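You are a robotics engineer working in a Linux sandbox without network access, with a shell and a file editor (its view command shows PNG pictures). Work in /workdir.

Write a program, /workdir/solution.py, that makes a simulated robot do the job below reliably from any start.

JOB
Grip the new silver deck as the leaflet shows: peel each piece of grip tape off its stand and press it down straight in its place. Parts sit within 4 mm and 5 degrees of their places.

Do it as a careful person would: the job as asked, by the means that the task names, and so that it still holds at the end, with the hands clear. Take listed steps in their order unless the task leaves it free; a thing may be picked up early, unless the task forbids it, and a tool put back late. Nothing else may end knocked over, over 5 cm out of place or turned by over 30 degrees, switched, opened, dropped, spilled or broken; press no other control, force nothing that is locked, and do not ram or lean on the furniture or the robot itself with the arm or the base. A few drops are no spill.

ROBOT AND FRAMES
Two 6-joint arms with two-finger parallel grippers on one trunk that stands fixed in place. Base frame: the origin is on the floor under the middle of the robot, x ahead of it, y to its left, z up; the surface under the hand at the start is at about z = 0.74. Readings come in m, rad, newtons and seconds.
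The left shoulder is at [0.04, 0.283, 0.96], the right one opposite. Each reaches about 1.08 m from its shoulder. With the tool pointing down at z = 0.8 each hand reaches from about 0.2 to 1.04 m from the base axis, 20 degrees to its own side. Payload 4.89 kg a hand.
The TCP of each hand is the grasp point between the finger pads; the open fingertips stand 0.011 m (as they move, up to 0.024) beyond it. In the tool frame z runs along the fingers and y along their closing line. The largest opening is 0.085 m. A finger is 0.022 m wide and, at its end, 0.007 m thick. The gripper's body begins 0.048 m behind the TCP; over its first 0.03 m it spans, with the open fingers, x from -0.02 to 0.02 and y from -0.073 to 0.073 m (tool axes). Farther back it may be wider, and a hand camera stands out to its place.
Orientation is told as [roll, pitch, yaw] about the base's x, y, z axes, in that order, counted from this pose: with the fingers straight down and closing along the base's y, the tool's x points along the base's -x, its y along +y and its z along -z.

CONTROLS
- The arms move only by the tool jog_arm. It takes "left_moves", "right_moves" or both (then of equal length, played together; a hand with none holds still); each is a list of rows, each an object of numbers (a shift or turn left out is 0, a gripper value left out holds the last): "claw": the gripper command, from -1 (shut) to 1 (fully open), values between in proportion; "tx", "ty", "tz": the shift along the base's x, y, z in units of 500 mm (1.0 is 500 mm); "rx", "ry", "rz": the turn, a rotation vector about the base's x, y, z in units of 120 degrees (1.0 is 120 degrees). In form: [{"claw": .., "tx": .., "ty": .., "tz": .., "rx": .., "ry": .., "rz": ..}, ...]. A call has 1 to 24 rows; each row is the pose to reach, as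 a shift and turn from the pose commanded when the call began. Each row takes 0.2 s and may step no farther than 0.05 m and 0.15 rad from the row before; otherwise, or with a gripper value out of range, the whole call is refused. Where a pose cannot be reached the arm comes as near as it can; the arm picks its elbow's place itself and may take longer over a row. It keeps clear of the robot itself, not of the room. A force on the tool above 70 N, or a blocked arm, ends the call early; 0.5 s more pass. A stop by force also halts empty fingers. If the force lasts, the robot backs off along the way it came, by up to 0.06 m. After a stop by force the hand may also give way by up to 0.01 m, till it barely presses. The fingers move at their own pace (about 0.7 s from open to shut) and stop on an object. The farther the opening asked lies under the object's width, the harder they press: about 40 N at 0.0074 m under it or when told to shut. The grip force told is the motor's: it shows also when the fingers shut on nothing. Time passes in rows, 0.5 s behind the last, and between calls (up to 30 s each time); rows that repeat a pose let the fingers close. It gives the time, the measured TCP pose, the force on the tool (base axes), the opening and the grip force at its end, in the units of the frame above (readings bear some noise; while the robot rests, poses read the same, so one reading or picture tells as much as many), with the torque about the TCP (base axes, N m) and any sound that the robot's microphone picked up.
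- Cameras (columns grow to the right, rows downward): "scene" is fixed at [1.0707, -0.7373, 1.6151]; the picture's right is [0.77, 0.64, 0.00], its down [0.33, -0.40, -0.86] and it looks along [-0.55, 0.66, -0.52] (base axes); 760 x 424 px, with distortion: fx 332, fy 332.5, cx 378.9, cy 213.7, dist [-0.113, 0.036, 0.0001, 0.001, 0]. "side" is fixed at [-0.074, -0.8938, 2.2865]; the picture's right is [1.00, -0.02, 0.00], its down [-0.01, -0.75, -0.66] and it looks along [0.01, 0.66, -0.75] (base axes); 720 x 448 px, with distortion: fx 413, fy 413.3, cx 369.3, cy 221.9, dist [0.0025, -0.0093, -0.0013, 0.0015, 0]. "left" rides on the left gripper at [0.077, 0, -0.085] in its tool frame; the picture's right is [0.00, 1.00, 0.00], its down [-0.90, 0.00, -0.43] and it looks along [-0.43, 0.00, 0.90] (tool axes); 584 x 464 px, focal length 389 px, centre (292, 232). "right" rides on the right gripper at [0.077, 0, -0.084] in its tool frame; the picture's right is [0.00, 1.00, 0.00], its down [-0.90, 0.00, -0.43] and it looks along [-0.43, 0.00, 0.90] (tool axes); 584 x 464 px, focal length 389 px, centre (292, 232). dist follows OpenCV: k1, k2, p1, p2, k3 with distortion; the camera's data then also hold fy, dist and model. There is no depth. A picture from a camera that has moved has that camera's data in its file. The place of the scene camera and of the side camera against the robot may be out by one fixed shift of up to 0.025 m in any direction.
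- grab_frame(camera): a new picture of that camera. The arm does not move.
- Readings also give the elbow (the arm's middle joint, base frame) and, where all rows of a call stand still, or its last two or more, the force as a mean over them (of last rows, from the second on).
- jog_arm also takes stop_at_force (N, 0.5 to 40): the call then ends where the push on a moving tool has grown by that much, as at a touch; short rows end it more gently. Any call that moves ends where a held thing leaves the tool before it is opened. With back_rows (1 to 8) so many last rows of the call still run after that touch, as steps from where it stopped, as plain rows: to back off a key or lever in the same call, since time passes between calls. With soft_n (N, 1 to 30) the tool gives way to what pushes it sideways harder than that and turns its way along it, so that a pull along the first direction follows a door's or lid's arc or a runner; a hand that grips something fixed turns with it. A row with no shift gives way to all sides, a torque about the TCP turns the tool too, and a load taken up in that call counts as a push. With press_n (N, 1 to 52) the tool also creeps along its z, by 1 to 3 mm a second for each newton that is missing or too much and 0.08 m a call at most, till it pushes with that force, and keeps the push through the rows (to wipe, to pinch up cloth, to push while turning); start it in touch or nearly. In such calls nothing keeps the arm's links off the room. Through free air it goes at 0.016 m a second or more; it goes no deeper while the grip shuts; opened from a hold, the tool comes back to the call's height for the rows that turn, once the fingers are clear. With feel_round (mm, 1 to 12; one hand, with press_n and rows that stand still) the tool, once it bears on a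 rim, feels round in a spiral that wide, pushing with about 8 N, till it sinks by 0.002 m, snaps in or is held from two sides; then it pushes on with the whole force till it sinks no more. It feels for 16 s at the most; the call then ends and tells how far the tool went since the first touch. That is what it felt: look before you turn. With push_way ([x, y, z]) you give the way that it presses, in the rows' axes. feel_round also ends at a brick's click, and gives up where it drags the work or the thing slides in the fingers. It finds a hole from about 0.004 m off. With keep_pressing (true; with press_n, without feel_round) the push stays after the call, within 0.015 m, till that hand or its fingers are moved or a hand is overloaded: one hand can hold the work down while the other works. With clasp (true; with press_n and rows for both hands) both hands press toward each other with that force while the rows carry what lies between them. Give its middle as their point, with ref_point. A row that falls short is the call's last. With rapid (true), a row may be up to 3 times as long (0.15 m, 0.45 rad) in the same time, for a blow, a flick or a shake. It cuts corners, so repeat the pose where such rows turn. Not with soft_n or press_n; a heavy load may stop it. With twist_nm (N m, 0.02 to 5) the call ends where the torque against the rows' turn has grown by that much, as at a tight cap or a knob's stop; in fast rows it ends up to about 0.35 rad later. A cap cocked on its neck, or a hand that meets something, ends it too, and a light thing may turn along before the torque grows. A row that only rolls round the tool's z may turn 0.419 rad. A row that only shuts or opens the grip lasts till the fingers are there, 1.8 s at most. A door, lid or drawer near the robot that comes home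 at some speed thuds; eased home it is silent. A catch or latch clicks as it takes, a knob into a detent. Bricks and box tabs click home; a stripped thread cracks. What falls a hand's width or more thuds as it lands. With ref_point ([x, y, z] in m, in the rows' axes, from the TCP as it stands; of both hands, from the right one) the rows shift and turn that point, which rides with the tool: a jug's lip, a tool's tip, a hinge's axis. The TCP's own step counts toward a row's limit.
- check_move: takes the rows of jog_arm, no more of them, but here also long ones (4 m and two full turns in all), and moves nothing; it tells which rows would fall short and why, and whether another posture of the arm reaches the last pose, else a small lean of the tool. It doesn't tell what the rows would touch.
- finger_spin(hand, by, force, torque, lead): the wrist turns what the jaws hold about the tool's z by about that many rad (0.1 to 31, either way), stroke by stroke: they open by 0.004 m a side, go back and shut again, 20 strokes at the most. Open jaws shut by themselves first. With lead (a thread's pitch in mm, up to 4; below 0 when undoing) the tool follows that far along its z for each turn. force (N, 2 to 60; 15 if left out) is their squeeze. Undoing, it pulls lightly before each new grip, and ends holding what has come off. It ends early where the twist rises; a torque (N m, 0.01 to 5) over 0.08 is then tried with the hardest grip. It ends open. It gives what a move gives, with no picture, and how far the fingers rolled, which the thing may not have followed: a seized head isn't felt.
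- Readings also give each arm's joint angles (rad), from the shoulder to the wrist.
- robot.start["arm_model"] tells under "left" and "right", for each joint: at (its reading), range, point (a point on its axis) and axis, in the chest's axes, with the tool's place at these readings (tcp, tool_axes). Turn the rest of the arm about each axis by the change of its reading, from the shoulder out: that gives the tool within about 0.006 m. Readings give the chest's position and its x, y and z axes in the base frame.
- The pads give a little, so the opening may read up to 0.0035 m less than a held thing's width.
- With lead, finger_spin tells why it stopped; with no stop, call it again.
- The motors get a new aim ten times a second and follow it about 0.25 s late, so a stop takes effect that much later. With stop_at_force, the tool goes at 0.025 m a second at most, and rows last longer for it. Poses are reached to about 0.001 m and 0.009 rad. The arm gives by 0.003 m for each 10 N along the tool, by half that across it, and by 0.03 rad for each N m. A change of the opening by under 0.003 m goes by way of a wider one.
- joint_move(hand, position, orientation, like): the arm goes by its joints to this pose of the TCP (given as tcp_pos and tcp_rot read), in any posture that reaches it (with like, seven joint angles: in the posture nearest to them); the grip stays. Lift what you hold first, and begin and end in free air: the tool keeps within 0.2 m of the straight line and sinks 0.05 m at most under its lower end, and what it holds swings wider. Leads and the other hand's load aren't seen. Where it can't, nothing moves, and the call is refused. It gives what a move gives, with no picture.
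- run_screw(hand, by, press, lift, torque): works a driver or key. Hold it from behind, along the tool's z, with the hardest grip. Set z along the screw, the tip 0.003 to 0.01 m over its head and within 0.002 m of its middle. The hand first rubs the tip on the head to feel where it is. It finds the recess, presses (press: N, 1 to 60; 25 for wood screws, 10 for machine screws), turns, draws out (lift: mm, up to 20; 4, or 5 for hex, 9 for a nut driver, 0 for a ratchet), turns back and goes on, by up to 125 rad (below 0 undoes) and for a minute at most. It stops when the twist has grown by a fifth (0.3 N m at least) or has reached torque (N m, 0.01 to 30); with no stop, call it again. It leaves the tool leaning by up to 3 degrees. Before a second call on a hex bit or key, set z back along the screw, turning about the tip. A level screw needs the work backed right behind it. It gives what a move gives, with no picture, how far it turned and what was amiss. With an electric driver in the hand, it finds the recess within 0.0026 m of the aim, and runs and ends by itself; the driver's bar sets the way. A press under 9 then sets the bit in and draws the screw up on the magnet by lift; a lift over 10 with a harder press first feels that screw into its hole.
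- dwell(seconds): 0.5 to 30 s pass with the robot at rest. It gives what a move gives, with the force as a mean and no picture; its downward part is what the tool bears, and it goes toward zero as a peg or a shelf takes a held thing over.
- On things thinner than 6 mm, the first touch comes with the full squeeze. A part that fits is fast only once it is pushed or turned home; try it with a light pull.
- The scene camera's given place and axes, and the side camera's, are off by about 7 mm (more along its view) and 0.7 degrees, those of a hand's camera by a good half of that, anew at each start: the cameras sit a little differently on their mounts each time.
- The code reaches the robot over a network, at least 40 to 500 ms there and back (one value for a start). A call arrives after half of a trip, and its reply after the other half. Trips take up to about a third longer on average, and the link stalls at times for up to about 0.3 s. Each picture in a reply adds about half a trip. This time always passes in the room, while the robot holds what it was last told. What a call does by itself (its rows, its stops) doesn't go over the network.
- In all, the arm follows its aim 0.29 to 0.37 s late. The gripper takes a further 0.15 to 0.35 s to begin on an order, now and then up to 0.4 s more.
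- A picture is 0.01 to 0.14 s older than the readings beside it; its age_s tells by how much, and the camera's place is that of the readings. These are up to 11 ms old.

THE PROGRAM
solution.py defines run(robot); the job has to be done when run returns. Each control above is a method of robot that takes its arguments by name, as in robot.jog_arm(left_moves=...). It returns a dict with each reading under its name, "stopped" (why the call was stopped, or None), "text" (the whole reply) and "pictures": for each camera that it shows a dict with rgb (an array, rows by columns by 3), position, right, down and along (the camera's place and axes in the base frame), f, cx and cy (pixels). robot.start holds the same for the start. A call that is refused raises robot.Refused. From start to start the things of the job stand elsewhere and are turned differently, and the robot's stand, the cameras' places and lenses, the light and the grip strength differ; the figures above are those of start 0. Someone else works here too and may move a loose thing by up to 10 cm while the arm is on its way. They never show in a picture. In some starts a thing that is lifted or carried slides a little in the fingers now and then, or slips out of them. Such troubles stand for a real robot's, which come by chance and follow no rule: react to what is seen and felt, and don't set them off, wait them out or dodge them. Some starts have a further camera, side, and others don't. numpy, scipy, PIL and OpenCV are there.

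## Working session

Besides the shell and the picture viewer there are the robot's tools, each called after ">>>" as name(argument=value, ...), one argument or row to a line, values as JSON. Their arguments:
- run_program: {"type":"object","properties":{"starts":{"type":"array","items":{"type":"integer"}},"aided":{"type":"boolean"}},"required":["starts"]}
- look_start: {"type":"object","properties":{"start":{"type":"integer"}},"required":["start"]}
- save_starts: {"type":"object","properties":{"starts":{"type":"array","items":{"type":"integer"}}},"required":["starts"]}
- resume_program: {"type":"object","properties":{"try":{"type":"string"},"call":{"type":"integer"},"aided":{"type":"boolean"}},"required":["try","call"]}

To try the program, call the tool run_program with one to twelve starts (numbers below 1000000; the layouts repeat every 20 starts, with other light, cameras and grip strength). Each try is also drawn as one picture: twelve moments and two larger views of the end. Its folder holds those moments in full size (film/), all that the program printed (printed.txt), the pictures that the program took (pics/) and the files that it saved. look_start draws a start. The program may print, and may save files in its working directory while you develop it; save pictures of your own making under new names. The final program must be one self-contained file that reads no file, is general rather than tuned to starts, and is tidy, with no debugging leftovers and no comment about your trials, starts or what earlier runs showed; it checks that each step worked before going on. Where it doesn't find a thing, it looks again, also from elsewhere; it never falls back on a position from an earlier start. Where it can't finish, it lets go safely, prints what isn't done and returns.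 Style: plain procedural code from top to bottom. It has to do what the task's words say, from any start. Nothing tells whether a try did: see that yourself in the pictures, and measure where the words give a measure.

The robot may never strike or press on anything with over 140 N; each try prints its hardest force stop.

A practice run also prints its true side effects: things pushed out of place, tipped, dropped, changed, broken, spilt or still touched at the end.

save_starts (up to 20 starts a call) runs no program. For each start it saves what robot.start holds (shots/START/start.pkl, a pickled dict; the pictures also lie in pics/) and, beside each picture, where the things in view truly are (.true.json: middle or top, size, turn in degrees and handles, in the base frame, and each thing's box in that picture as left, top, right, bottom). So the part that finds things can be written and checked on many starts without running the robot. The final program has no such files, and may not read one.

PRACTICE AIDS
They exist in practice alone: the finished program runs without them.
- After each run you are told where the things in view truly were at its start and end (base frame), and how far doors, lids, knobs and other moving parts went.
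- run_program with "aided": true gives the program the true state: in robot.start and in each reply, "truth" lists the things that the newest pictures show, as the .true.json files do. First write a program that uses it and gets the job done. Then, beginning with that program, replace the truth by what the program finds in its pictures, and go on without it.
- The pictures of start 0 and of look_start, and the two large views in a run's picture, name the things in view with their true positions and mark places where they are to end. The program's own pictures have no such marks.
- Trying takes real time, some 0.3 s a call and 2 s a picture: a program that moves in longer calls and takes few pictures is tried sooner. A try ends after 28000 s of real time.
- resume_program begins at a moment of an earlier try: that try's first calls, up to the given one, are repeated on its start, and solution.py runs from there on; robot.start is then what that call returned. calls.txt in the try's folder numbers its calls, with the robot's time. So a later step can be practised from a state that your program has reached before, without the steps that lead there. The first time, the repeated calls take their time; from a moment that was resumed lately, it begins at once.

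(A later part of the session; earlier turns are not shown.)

View /workdir/tmp/all_scene.png

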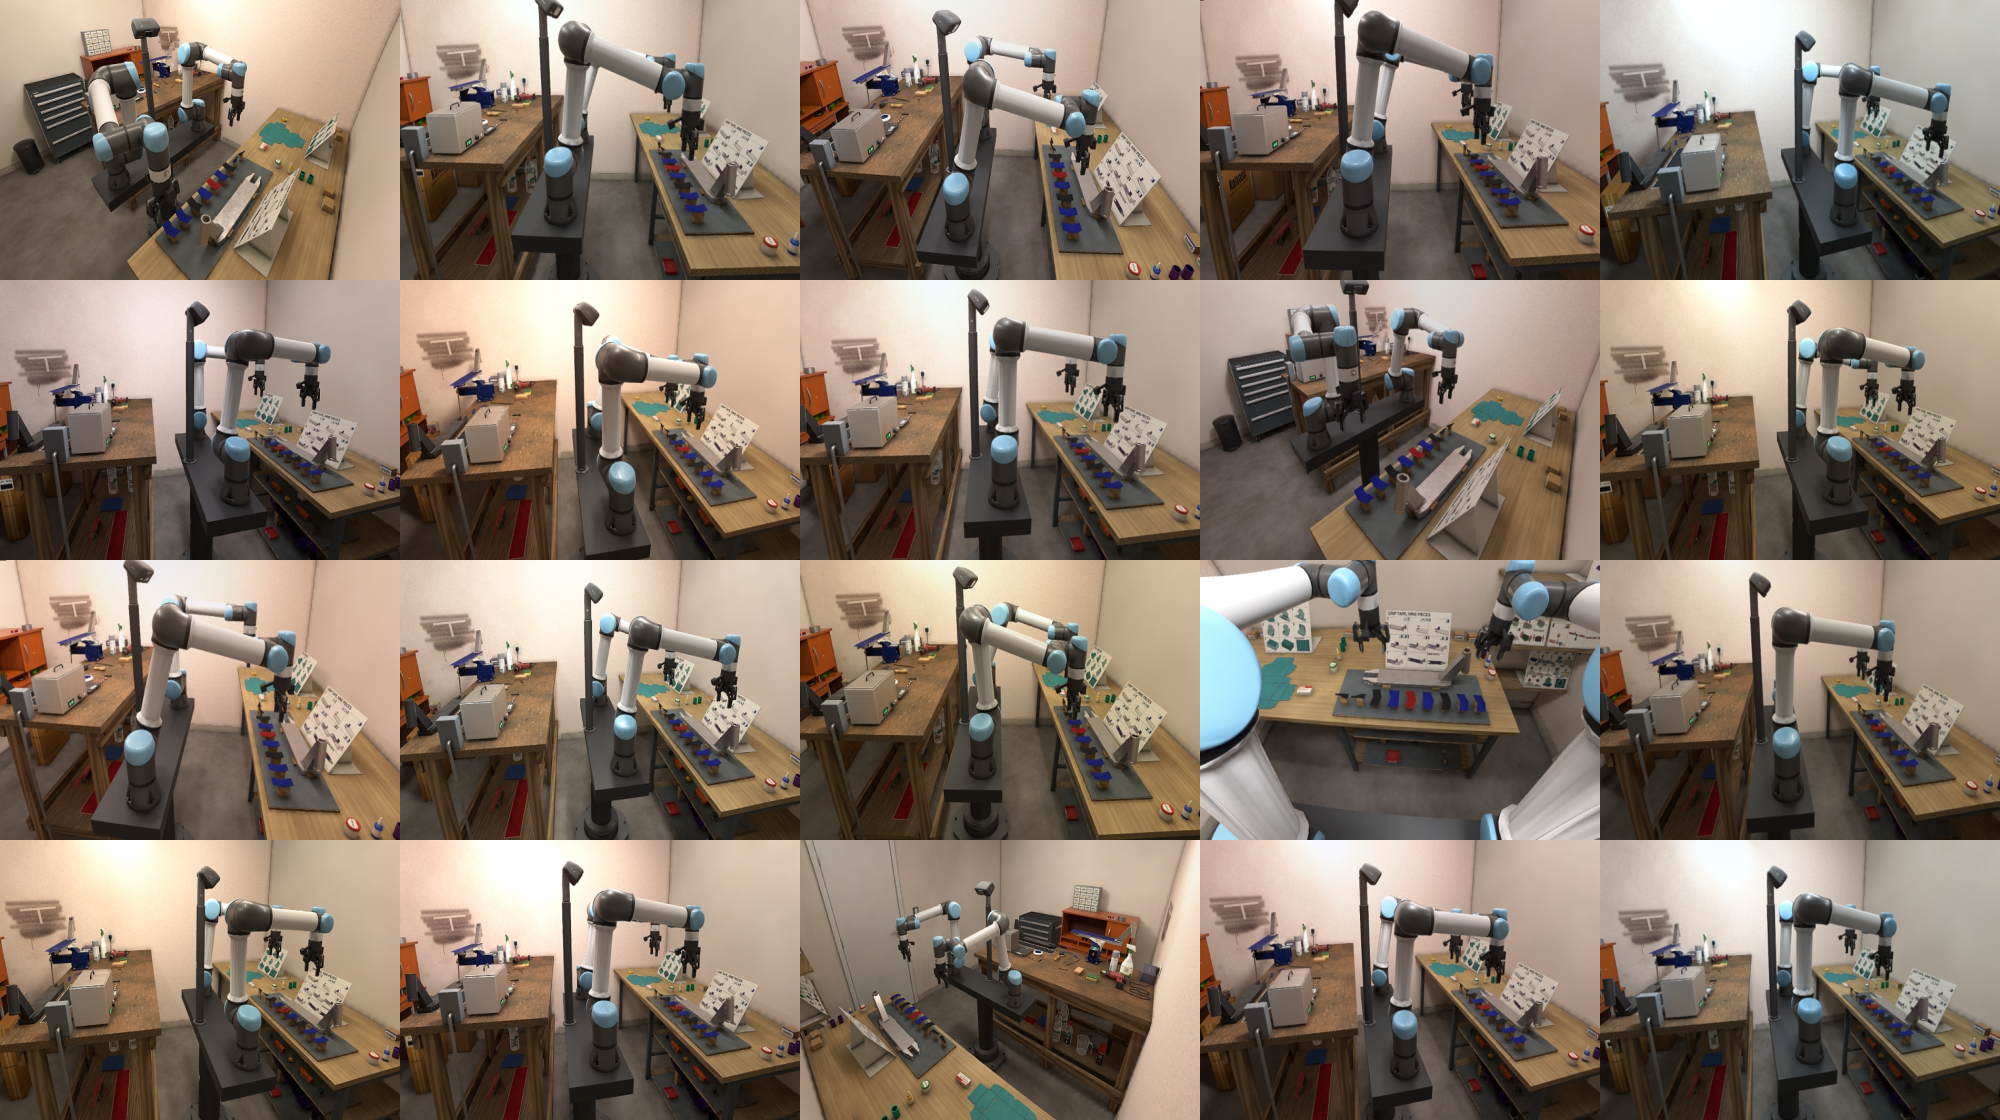

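View /workdir/tmp/all_left.png

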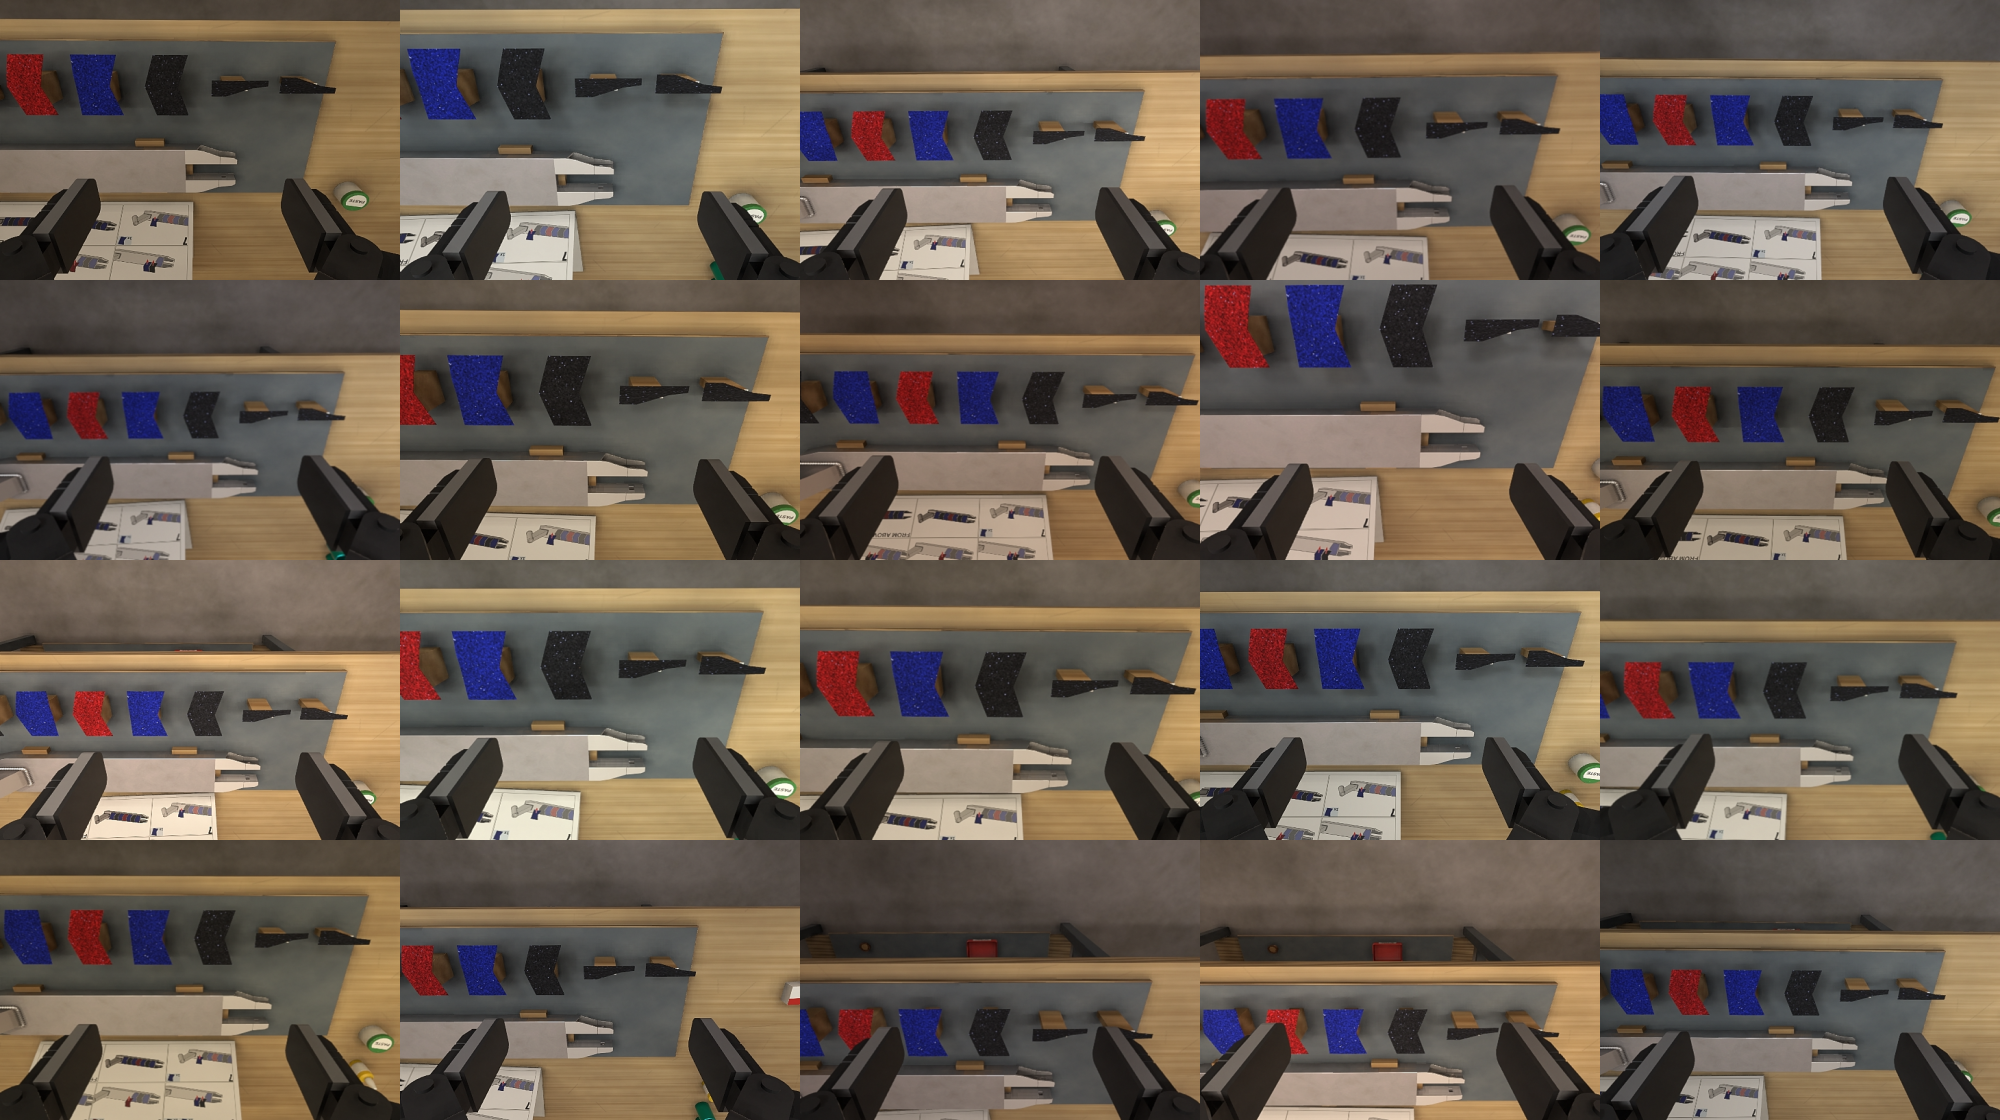

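```bash
cd /workdir; mkdir -p dev; cat > dev/lib.py <<'EOF'
import numpy as np, cv2, pickle
from scipy.spatial.transform import Rotation as Rot
DOWN = np.diag([-1.0, 1.0, -1.0])
CMD = {}
LAST = {}
def init(robot):
    for h in ('left','right'):
        CMD[h] = [np.array(robot.start[h+'_tcp_pos'],float), Rot.from_euler('xyz', robot.start[h+'_tcp_rot'])]
    LAST.update(robot.start)
def move(robot, hand, pos, rpy=(0,0,0), claw=None, step=0.04, astep=0.13, hold=0, **kw):
    pos=np.array(pos,float); R=Rot.from_euler('xyz',rpy)
    while True:
        p0,R0=CMD[hand]
        d=pos-p0; rv=(R*R0.inv()).as_rotvec()
        n=max(1,int(np.ceil(max(np.linalg.norm(d)/step,np.linalg.norm(rv)/astep))))
        m=min(n,24-hold)
        rows=[]
        for i in list(range(1,m+1))+[m]*hold:
            t=d*i/n/0.5; r=rv*i/n/np.radians(120)
            row=dict(tx=t[0],ty=t[1],tz=t[2],rx=r[0],ry=r[1],rz=r[2])
            if claw is not None: row['claw']=claw
            rows.append({k:float(v) for k,v in row.items()})
        r=robot.jog_arm(**{hand+'_moves':rows},**kw)
        LAST.update(r)
        CMD[hand]=[p0+d*m/n, Rot.from_rotvec(rv*m/n)*R0]
        if r['stopped']:
            CMD[hand]=[np.array(r[hand+'_tcp_pos'],float), Rot.from_euler('xyz', r[hand+'_tcp_rot'])]
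            print('stopped',r['stopped']); return r
        if m==n: return r
def show(r,hand,tag=''):
    print(tag, r['clock'], r[hand+'_tcp_pos'], r[hand+'_tcp_rot'], 'F',r[hand+'_force'],'T',r[hand+'_wrist_torque'],'w',r[hand+'_grip_width'],r[hand+'_finger_force'], r['stopped'])
def snap(robot,cam,name):
    r=robot.grab_frame(camera=cam)
    p=r['pictures'][cam]
    cv2.imwrite(name+'.png',p['rgb'][:,:,::-1])
    pickle.dump(r,open(name+'.pkl','wb'))
    return p
EOF
cat dev/lib.py > solution.py; cat >> solution.py <<'EOF'
def run(robot):
    init(robot)
    r=move(robot,'left',[0.55,0.0,1.1],(0,-0.6,0)); print(r['text']); print(r.keys(), r['pictures'].keys())
    snap(robot,'left','a0')
    r=move(robot,'left',[0.72,0.0,1.05],(0,-0.6,0)); snap(robot,'left','a1')
    snap(robot,'scene','s1'); snap(robot,'side','s2')
    r=move(robot,'left',[0.72,0.15,1.05],(0,0,0)); snap(robot,'left','a2')
    r=move(robot,'left',[0.72,-0.05,1.05],(0,0,0)); snap(robot,'left','a3')
    print(r['text'])
EOF
```

```text
(no output)
```

>>> run_program(
  starts=[0],
  aided=true,
)

```text
start 0: the program ran to its end; ended at 13 s after 10 calls; force stops 0; side effects: none; picture: runs/003_start0/film.png
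truly, at the start (base frame, m): black grip tape strip middle [0.572, 0.367, 0.812], turned -90.0 degrees; black grip tape strip middle [0.57, 0.272, 0.812], turned -90.0 degrees; blue grip tape heel piece middle [0.571, -0.112, 0.811], turned -90.0 degrees; black grip tape chevron middle [0.571, 0.173, 0.811], turned -90.0 degrees; blue grip tape chevron middle [0.571, -0.297, 0.811], turned -90.0 degrees; red grip tape chevron middle [0.571, -0.015, 0.811], turned -90.0 degrees; blue grip tape chevron middle [0.571, -0.391, 0.811], turned -90.0 degrees; black grip tape chevron middle [0.571, -0.203, 0.811], turned -90.0 degrees; blue grip tape toe piece middle [0.571, 0.079, 0.811], turned -90.0 degrees; grease pot middle [0.826, -0.555, 0.762], turned -100.0 degrees; threadlock dropper middle [0.926, -0.56, 0.779], turned 90.0 degrees; grip tape kit board middle [0.666, -0.02, 0.776], turned -90.0 degrees
truly, at the end (base frame, m): black grip tape strip middle [0.572, 0.367, 0.812], turned -90.0 degrees; black grip tape strip middle [0.57, 0.272, 0.812], turned -90.0 degrees; blue grip tape heel piece middle [0.571, -0.112, 0.811], turned -90.0 degrees; black grip tape chevron middle [0.571, 0.173, 0.811], turned -90.0 degrees; blue grip tape chevron middle [0.571, -0.297, 0.811], turned -90.0 degrees; red grip tape chevron middle [0.571, -0.015, 0.811], turned -90.0 degrees; blue grip tape chevron middle [0.571, -0.391, 0.811], turned -90.0 degrees; black grip tape chevron middle [0.571, -0.203, 0.811], turned -90.0 degrees; blue grip tape toe piece middle [0.571, 0.079, 0.811], turned -90.0 degrees; new silver scooter deck middle [0.751, -0.041, 0.856], turned -90.0 degrees; grip tape kit board middle [0.666, -0.02, 0.776], turned -90.0 degrees; grip tape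 leaflet middle [0.952, -0.006, 0.873], turned -90.0 degrees; grease pot middle [0.826, -0.555, 0.762], turned -100.0 degrees; threadlock dropper middle [0.926, -0.56, 0.779], turned 90.0 degrees
clock: 2.2
left_tcp_pos: [0.5503, -0.0003, 1.0999]
left_tcp_rot: [0.0, -0.599, 0.002]
left_force: [0.3, 0.0, 0.2]
left_wrist_torque: [-0.04, -0.02, 0.01]
left_grip_width: 0.0853
left_finger_force: 0.1
left_joint angles: [0.623, 0.176, 0.0, 1.724, 2.407, 1.906, 0.538]
left_elbow: [0.1166, 0.3739, 1.3802]
right_tcp_pos: [0.6562, -0.4652, 1.052]
right_tcp_rot: [0.0, 0.0, 0.0]
right_force: [0.2, -0.1, -0.3]
right_wrist_torque: [0.0, -0.02, -0.03]
right_grip_width: 0.0852
right_finger_force: 0.1
right_joint angles: [-0.302, 0.234, 0.0, 1.541, 1.775, 1.571, -0.302]
right_elbow: [0.1545, -0.445, 1.3728]
left joints allow a turn about the tool's z of: [3.491, -2.443]
chest position: [-0.0001, 0.0, 0.9599]
chest axes: [[1.0, 0.0, 0.0], [0.0, 1.0, 0.0], [0.0, 0.0, 1.0]]
dict_keys(['stopped', 'text', 'clock', 'left_tcp_pos', 'left_tcp_rot', 'left_force', 'left_wrist_torque', 'left_grip_width', 'left_finger_force', 'left_joint angles', 'left_elbow', 'right_tcp_pos', 'right_tcp_rot', 'right_force', 'right_wrist_torque', 'right_grip_width', 'right_finger_force', 'right_joint angles', 'right_elbow', "left joints allow a turn about the tool's z of", 'chest position', 'chest axes', 'truth', 'pictures']) dict_keys([])
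clock: 12.3
left_tcp_pos: [0.7191, -0.0509, 1.05]
left_tcp_rot: [0.0, 0.0, -0.002]
left_force: [-0.1, -0.9, -1.1]
left_wrist_torque: [0.02, -0.01, 0.01]
left_grip_width: 0.0853
left_finger_force: 0.0
left_joint angles: [0.454, 0.813, 0.0, 0.656, 1.47, 1.571, 0.452]
left_elbow: [0.3356, 0.2775, 1.2541]
right_tcp_pos: [0.656, -0.4657, 1.052]
right_tcp_rot: [0.0, 0.0, 0.0]
right_force: [0.1, -0.2, 0.3]
right_wrist_torque: [0.0, -0.04, -0.03]
right_grip_width: 0.0852
right_finger_force: 0.1
right_joint angles: [-0.302, 0.234, 0.0, 1.541, 1.777, 1.571, -0.302]
right_elbow: [0.1545, -0.445, 1.3728]
left joints allow a turn about the tool's z of: [3.491, -2.618]
chest position: [0.0001, 0.0, 0.9599]
chest axes: [[1.0, -0.0001, -0.0001], [0.0001, 1.0, 0.0], [0.0001, 0.0, 1.0]]
```

```bash
cd /workdir; ls -R runs/003_start0; cat runs/003_start0/calls.txt; python3 -c "
import cv2
for n in ['a0','a1']:
    im=cv2.imread(f'runs/003_start0/{n}.png')
    cv2.imwrite(f'tmp/{n}.png',cv2.resize(im[::-1,::-1],None,fx=2.5,fy=2.5,interpolation=cv2.INTER_CUBIC))
"
```

```text
runs/003_start0:
a0.pkl
a0.png
a1.pkl
a1.png
a2.pkl
a2.png
a3.pkl
a3.png
calls.txt
film
film.png
pics
printed.txt
s1.pkl
s1.png
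s2.pkl
s2.png
solution.py

runs/003_start0/film:
00_0s.png
01_0s.png
02_5s.png
03_5s.png
04_5s.png
05_6s.png
06_6s.png
07_13s.png
08_13s.png
09_13s.png
10_13s.png
11_13s.png

runs/003_start0/pics:
000_left.json
000_left.png
000_right.json
000_right.png
000_scene.json
000_scene.png
000_side.json
000_side.png
002_left.json
002_left.png
005_left.json
005_left.png
006_scene.json
006_scene.png
007_side.json
007_side.png
009_left.json
009_left.png
012_left.json
012_left.png
1 2.2 s jog_arm
2 2.6 s grab_frame
3 5.0 s jog_arm
4 5.5 s grab_frame
5 6.2 s grab_frame
6 6.9 s grab_frame
7 9.6 s jog_arm
8 9.9 s grab_frame
9 12.3 s jog_arm
10 12.7 s grab_frame
```

View /workdir/runs/003_start0/film.png

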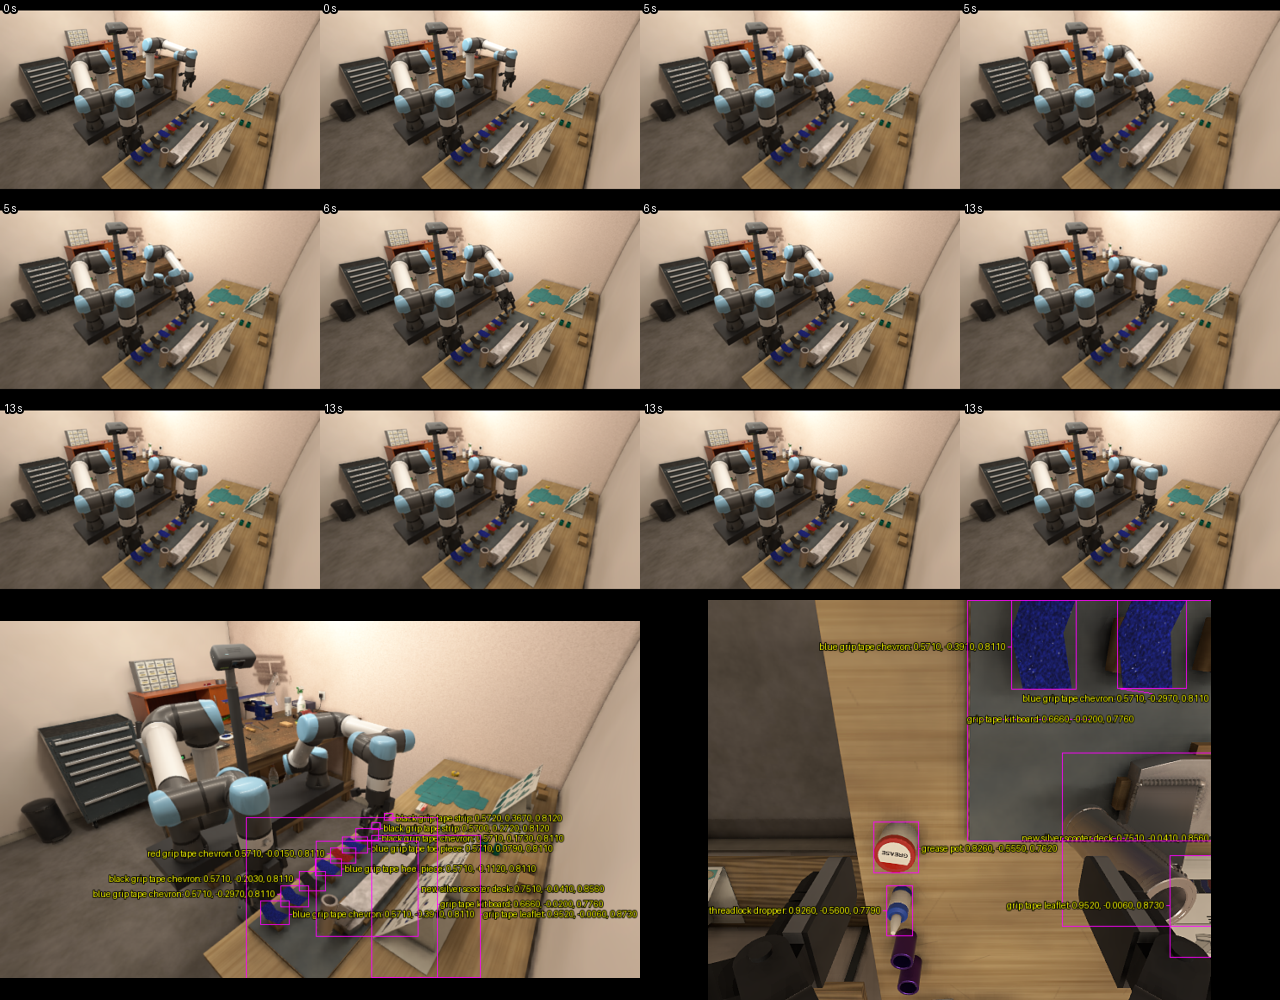

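View /workdir/tmp/a1.png

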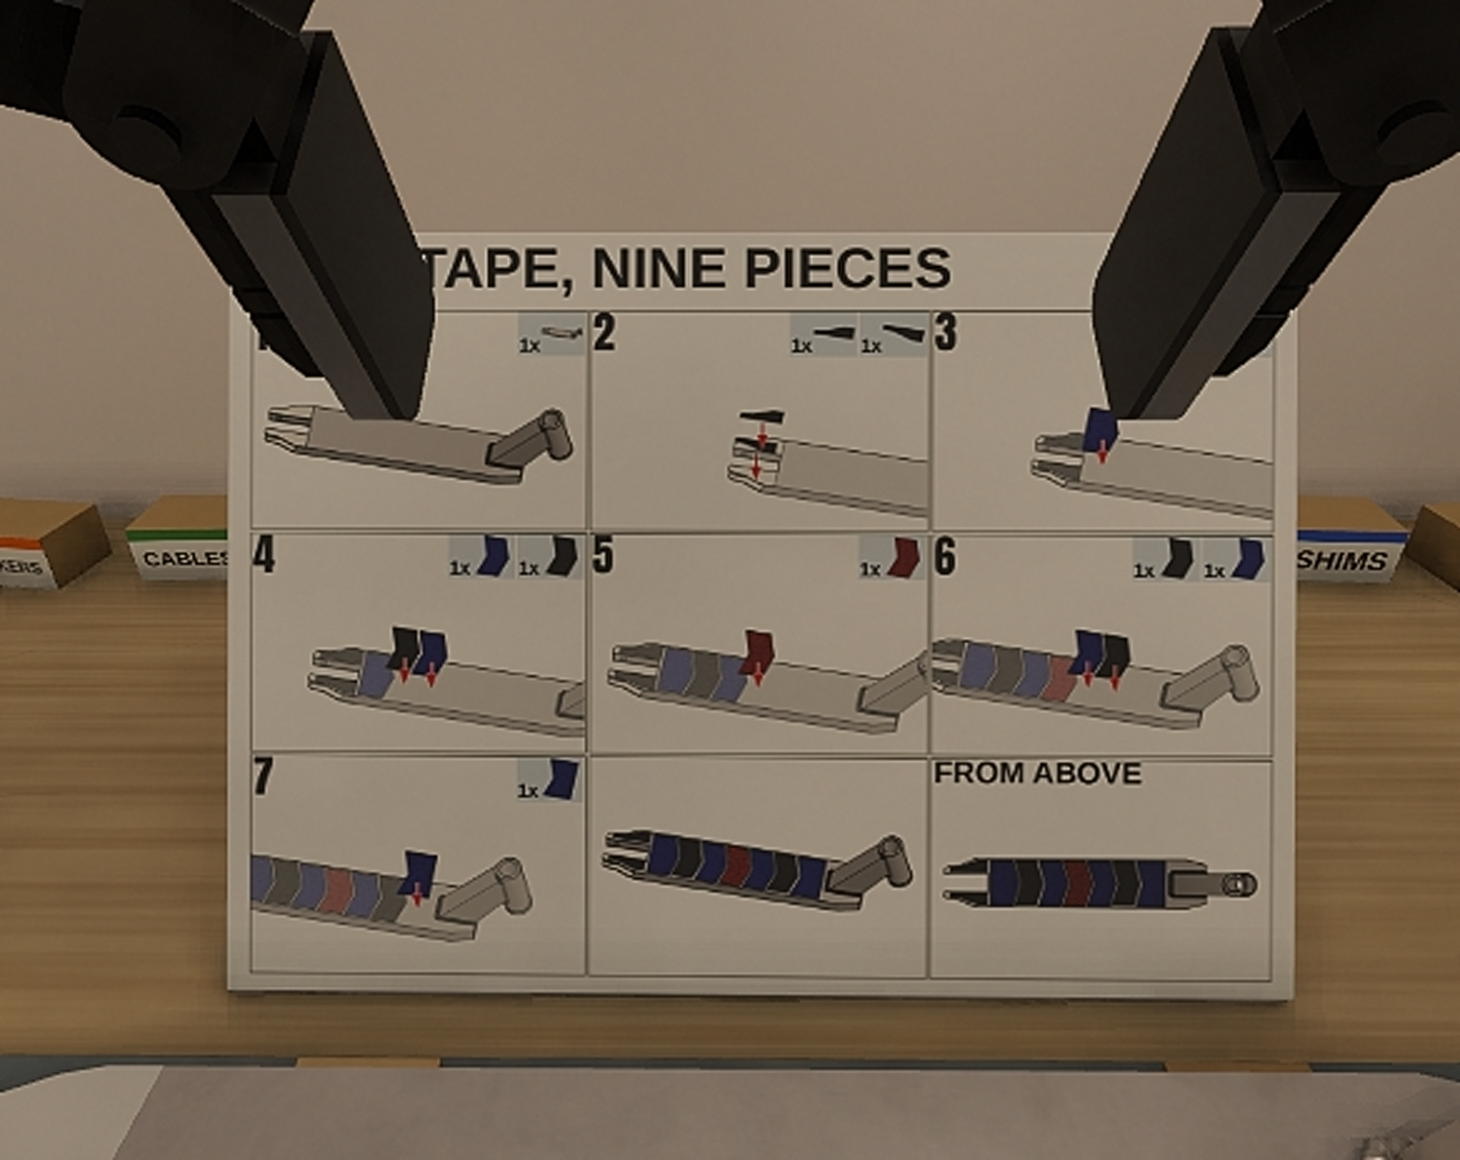

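```bash
cd /workdir; python3 -c "
import pickle,cv2,numpy as np
r=pickle.load(open('runs/003_start0/a1.pkl','rb'))
for t in r['truth']: print(t)
print({k:v for k,v in r['pictures']['left'].items() if k!='rgb'})
ims=[cv2.imread(f'runs/003_start0/{n}.png')[::-1,::-1] for n in ['a2','a3']]
cv2.imwrite('tmp/a23.png',cv2.resize(np.hstack(ims),None,fx=1.6,fy=1.6,interpolation=cv2.INTER_CUBIC))
"
```

```text
{'name': 'black grip tape strip', 'centre': [0.572, 0.367, 0.812], 'size': [0.078, 0.025, 0.001], 'yaw': -90.0, 'tilt': 0, 'foot_top_z': [0.811, 0.813]}
{'name': 'black grip tape strip', 'centre': [0.57, 0.272, 0.812], 'size': [0.078, 0.025, 0.001], 'yaw': -90.0, 'tilt': 0, 'foot_top_z': [0.811, 0.813]}
{'name': 'blue grip tape heel piece', 'centre': [0.571, -0.112, 0.811], 'size': [0.06, 0.094, 0.001], 'yaw': -90.0, 'tilt': 0, 'foot_top_z': [0.809, 0.813]}
{'name': 'black grip tape chevron', 'centre': [0.571, 0.173, 0.811], 'size': [0.06, 0.094, 0.001], 'yaw': -90.0, 'tilt': 0, 'foot_top_z': [0.809, 0.813]}
{'name': 'blue grip tape chevron', 'centre': [0.571, -0.297, 0.811], 'size': [0.06, 0.094, 0.001], 'yaw': -90.0, 'tilt': 0, 'foot_top_z': [0.809, 0.813]}
{'name': 'red grip tape chevron', 'centre': [0.571, -0.015, 0.811], 'size': [0.06, 0.094, 0.001], 'yaw': -90.0, 'tilt': 0, 'foot_top_z': [0.809, 0.813]}
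{'name': 'blue grip tape chevron', 'centre': [0.571, -0.391, 0.811], 'size': [0.06, 0.094, 0.001], 'yaw': -90.0, 'tilt': 0, 'foot_top_z': [0.809, 0.813]}
{'name': 'black grip tape chevron', 'centre': [0.571, -0.203, 0.811], 'size': [0.06, 0.094, 0.001], 'yaw': -90.0, 'tilt': 0, 'foot_top_z': [0.809, 0.813]}
{'name': 'blue grip tape toe piece', 'centre': [0.571, 0.079, 0.811], 'size': [0.06, 0.094, 0.001], 'yaw': -90.0, 'tilt': 0, 'foot_top_z': [0.809, 0.813]}
{'name': 'new silver scooter deck', 'centre': [0.751, -0.041, 0.856], 'size': [0.646, 0.102, 0.207], 'yaw': -90.0, 'tilt': 0, 'foot_top_z': [0.752, 0.959]}
{'name': 'grip tape kit board', 'centre': [0.666, -0.02, 0.776], 'size': [0.88, 0.32, 0.072], 'yaw': -90.0, 'tilt': 0, 'foot_top_z': [0.74, 0.812]}
{'name': 'grip tape leaflet', 'centre': [0.952, -0.006, 0.873], 'size': [0.42, 0.193, 0.265], 'yaw': -90.0, 'tilt': 0, 'foot_top_z': [0.74, 1.005]}
{'name': 'grease pot', 'centre': [0.826, -0.555, 0.762], 'size': [0.053, 0.053, 0.045], 'yaw': -100.0, 'tilt': 0, 'foot_top_z': [0.74, 0.785]}
{'name': 'threadlock dropper', 'centre': [0.926, -0.56, 0.779], 'size': [0.029, 0.029, 0.078], 'yaw': 90.0, 'tilt': 0, 'foot_top_z': [0.74, 0.818]}
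{'position': array([ 6.0940e-01, -4.0000e-04,  1.0767e+00]), 'right': array([ 9.0e-04,  1.0e+00, -1.6e-03]), 'down': array([0.503 , 0.0009, 0.8643]), 'along': array([ 0.8643, -0.0016, -0.503 ]), 'f': 389.0, 'cx': 292.0, 'cy': 232.0, 'age_s': 0.025}
```

View /workdir/tmp/a23.png

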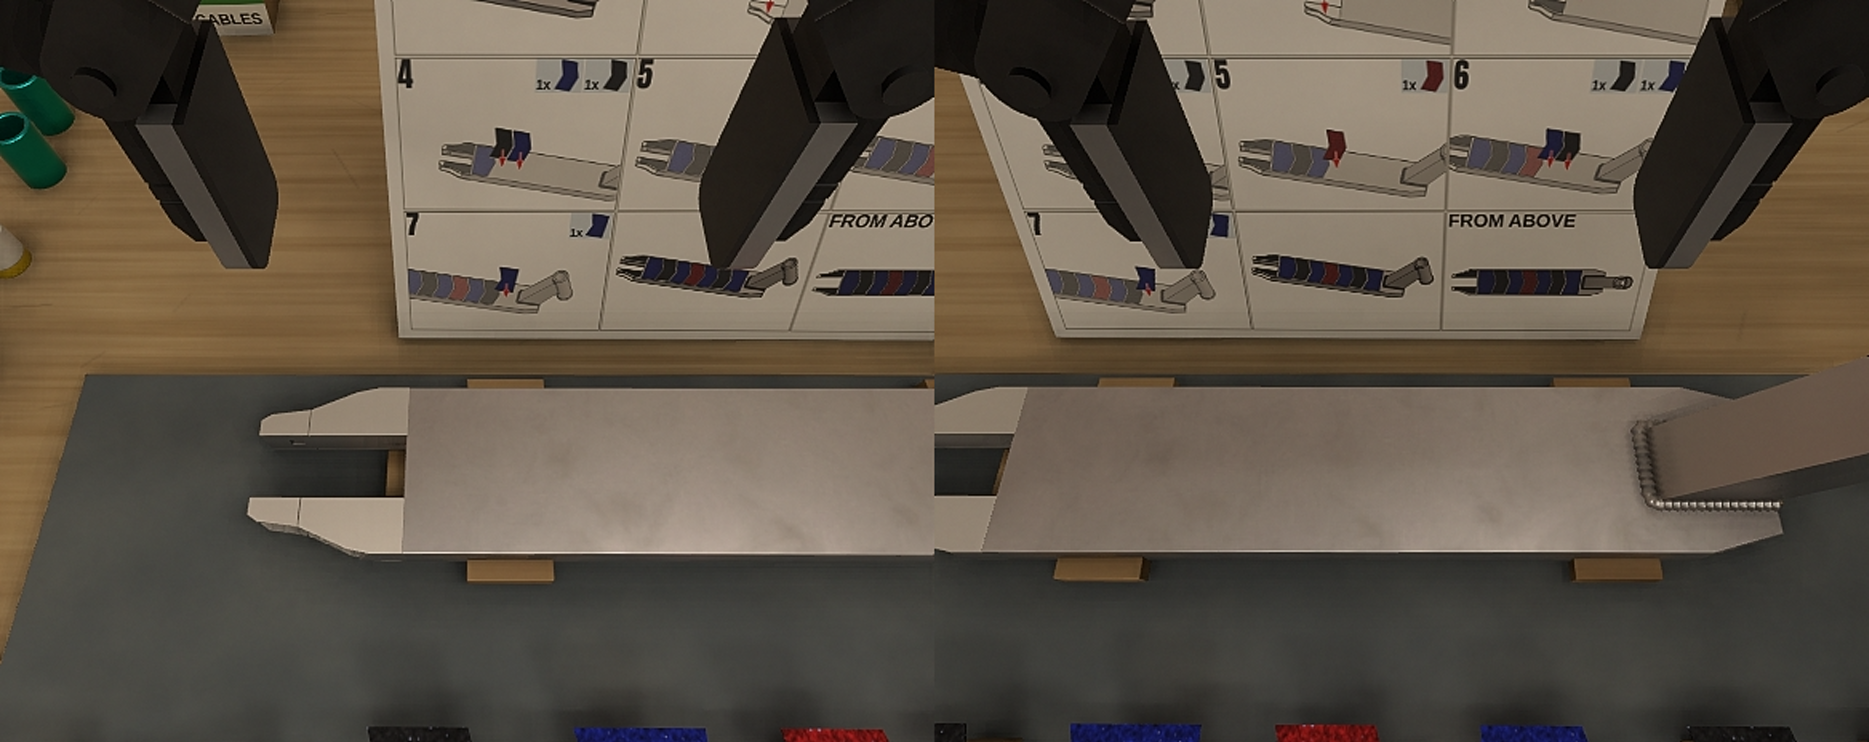

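```bash
cd /workdir; cat dev/lib.py > solution.py; cat >> solution.py <<'EOF'
def cam_to_tcp(cam, rpy):
    R=Rot.from_euler('xyz',rpy).as_matrix()@DOWN
    return np.array(cam)-R@np.array([0.077,0,-0.085])
def run(robot):
    init(robot)
    rpy=(0,-0.52,0)
    n=np.array([-0.82,0,0.57]); up=np.array([0.57,0,0.82]); base=np.array([0.856,-0.006,0.74])
    move(robot,'left',[0.72,0.0,1.05],rpy)
    k=0
    for (s,y,d) in [(0.255,0,0.17),(0.255,-0.135,0.17),(0.155,-0.135,0.17),(0.155,0,0.17),(0.155,0.135,0.17),(0.06,0.135,0.17),(0.06,0,0.16),(0.06,-0.125,0.16),(0.055,-0.135,0.145),(0.065,-0.12,0.145),(0.065,-0.145,0.145)]:
        c=base+up*s+n*d+[0,y,0]
        r=move(robot,'left',cam_to_tcp(c,rpy),rpy,hold=2); show(r,'left')
        snap(robot,'left',f'l{k}'); k+=1
    move(robot,'left',[0.72,0.0,1.0],rpy)
    # top views of the pieces
    rpy=(0,0.445,0)
    for k,y in enumerate([0.32,0.125,-0.065]):
        r=move(robot,'left',cam_to_tcp([0.571,y,0.98],rpy),rpy,hold=2); show(r,'left')
        snap(robot,'left',f't{k}')
    move(robot,'left',[0.5,0.0,1.0],(0,0,0))
    # low views of the stands
    rpy=(0,-0.9,0)
    for k,y in enumerate([-0.065,0.125,0.32]):
        r=move(robot,'left',cam_to_tcp([0.38,y,0.83],rpy)+[0,0,0.06 if k==0 else 0],rpy,hold=2)
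        r=move(robot,'left',cam_to_tcp([0.38,y,0.83],rpy),rpy,hold=2); show(r,'left')
        snap(robot,'left',f'u{k}')
EOF
```

```text
(no output)
```

>>> run_program(
  starts=[0],
  aided=true,
)

```text
start 0: the program ran to its end; ended at 63 s after 40 calls; force stops 0; side effects: none; picture: runs/004_start0/film.png
truly, at the start (base frame, m): black grip tape strip middle [0.572, 0.367, 0.812], turned -90.0 degrees; black grip tape strip middle [0.57, 0.272, 0.812], turned -90.0 degrees; blue grip tape heel piece middle [0.571, -0.112, 0.811], turned -90.0 degrees; black grip tape chevron middle [0.571, 0.173, 0.811], turned -90.0 degrees; blue grip tape chevron middle [0.571, -0.297, 0.811], turned -90.0 degrees; red grip tape chevron middle [0.571, -0.015, 0.811], turned -90.0 degrees; blue grip tape chevron middle [0.571, -0.391, 0.811], turned -90.0 degrees; black grip tape chevron middle [0.571, -0.203, 0.811], turned -90.0 degrees; blue grip tape toe piece middle [0.571, 0.079, 0.811], turned -90.0 degrees; grease pot middle [0.826, -0.555, 0.762], turned -100.0 degrees; threadlock dropper middle [0.926, -0.56, 0.779], turned 90.0 degrees; grip tape kit board middle [0.666, -0.02, 0.776], turned -90.0 degrees
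truly, at the end (base frame, m): black grip tape strip middle [0.572, 0.367, 0.812], turned -90.0 degrees; black grip tape strip middle [0.57, 0.272, 0.812], turned -90.0 degrees; blue grip tape heel piece middle [0.571, -0.112, 0.811], turned -90.0 degrees; black grip tape chevron middle [0.571, 0.173, 0.811], turned -90.0 degrees; blue grip tape chevron middle [0.571, -0.297, 0.811], turned -90.0 degrees; red grip tape chevron middle [0.571, -0.015, 0.811], turned -90.0 degrees; blue grip tape chevron middle [0.571, -0.391, 0.811], turned -90.0 degrees; black grip tape chevron middle [0.571, -0.203, 0.811], turned -90.0 degrees; blue grip tape toe piece middle [0.571, 0.079, 0.811], turned -90.0 degrees; grease pot middle [0.826, -0.555, 0.762], turned -100.0 degrees; white axle bolt pack middle [0.646, 0.65, 0.751], turned -86.0 degrees; paste pot middle [0.826, 0.515, 0.761], turned -100.0 degrees; threadlock dropper middle [0.926, -0.56, 0.779], turned 90.0 degrees; grip tape kit board middle [0.666, -0.02, 0.776], turned -90.0 degrees
 5.1 [0.9583, -0.0057, 1.0117] [0.0, -0.522, -0.004] F [0.4, -0.8, 0.5] T [0.02, -0.01, 0.01] w 0.0853 0.0 None
 7.2 [0.9576, -0.0095, 1.0115] [-0.002, -0.527, -0.003] F [0.3, -0.5, -0.1] T [-0.02, 0.0, 0.0] w 0.0853 0.0 None
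 10.2 [0.8988, -0.0091, 0.9297] [0.0, -0.524, -0.003] F [-0.1, -0.3, -0.1] T [-0.03, 0.0, -0.04] w 0.0853 0.0 None
 13.2 [0.899, 0.1273, 0.9308] [0.0, -0.524, -0.002] F [-0.2, 0.6, 0.4] T [0.05, -0.02, 0.02] w 0.0853 0.1 None
 16.3 [0.8987, 0.262, 0.931] [0.0, -0.524, -0.002] F [0.0, -0.6, 0.8] T [0.01, -0.05, -0.01] w 0.0853 0.0 None
 19.2 [0.8442, 0.2612, 0.8522] [0.0, -0.524, -0.003] F [-0.2, -0.6, 0.8] T [0.03, 0.02, 0.02] w 0.0853 0.0 None
 22.2 [0.8528, 0.1255, 0.8467] [0.0, -0.524, -0.003] F [-0.9, 0.0, -0.2] T [0.01, -0.01, -0.02] w 0.0853 0.0 None
 25.1 [0.8524, 0.0015, 0.846] [0.0, -0.524, -0.003] F [-1.1, -0.3, 0.2] T [0.0, -0.02, -0.02] w 0.0853 0.0 None
 27.6 [0.8626, -0.0082, 0.8342] [0.0, -0.524, -0.003] F [-0.2, -0.4, 0.4] T [0.03, -0.02, 0.01] w 0.0853 0.1 None
 30.0 [0.8686, 0.0071, 0.8421] [0.0, -0.524, -0.002] F [-0.4, -1.1, 0.3] T [0.0, 0.02, 0.01] w 0.0853 0.1 None
 32.4 [0.868, -0.0191, 0.8416] [0.0, -0.524, -0.002] F [0.7, -0.4, -0.6] T [-0.04, -0.01, -0.01] w 0.0853 0.1 None
 39.0 [0.5897, 0.452, 0.8725] [-0.004, 0.44, 0.0] F [-1.2, 1.5, 0.2] T [0.0, 0.0, -0.01] w 0.0853 0.1 None
 42.2 [0.5897, 0.2575, 0.8725] [-0.002, 0.438, -0.002] F [0.6, -0.4, 0.8] T [0.03, 0.02, 0.0] w 0.0853 0.0 None
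 45.5 [0.59, 0.0666, 0.8722] [-0.002, 0.44, -0.002] F [0.4, 0.0, -0.9] T [0.03, 0.01, -0.02] w 0.0853 0.0 None
 53.2 [0.4798, 0.0668, 0.8396] [0.0, -0.907, -0.003] F [-0.2, -0.6, -0.1] T [-0.03, 0.0, 0.03] w 0.0853 0.1 None
 58.2 [0.479, 0.2574, 0.839] [0.0, -0.907, -0.003] F [1.4, 0.0, -0.7] T [-0.01, 0.0, 0.02] w 0.0853 0.2 None
 62.2 [0.4789, 0.335, 0.8391] [0.0, -0.907, -0.003] F [-0.1, 0.6, 0.1] T [-0.01, 0.01, 0.0] w 0.0853 0.1 None
```

```bash
cd /workdir; python3 -c "
import pickle,cv2,numpy as np
d='runs/004_start0/'
L=lambda n:cv2.imread(d+n+'.png')[::-1,::-1]
g=lambda im:np.clip(im.astype(float)*1.5,0,255).astype(np.uint8)
cv2.imwrite('tmp/x.png',g(np.vstack([np.hstack([L(n) for n in row]) for row in [['t0','t1','t2'],['u2','u1','u0'],['l0','l6','l8']]])))
"
```

```text
(no output)
```

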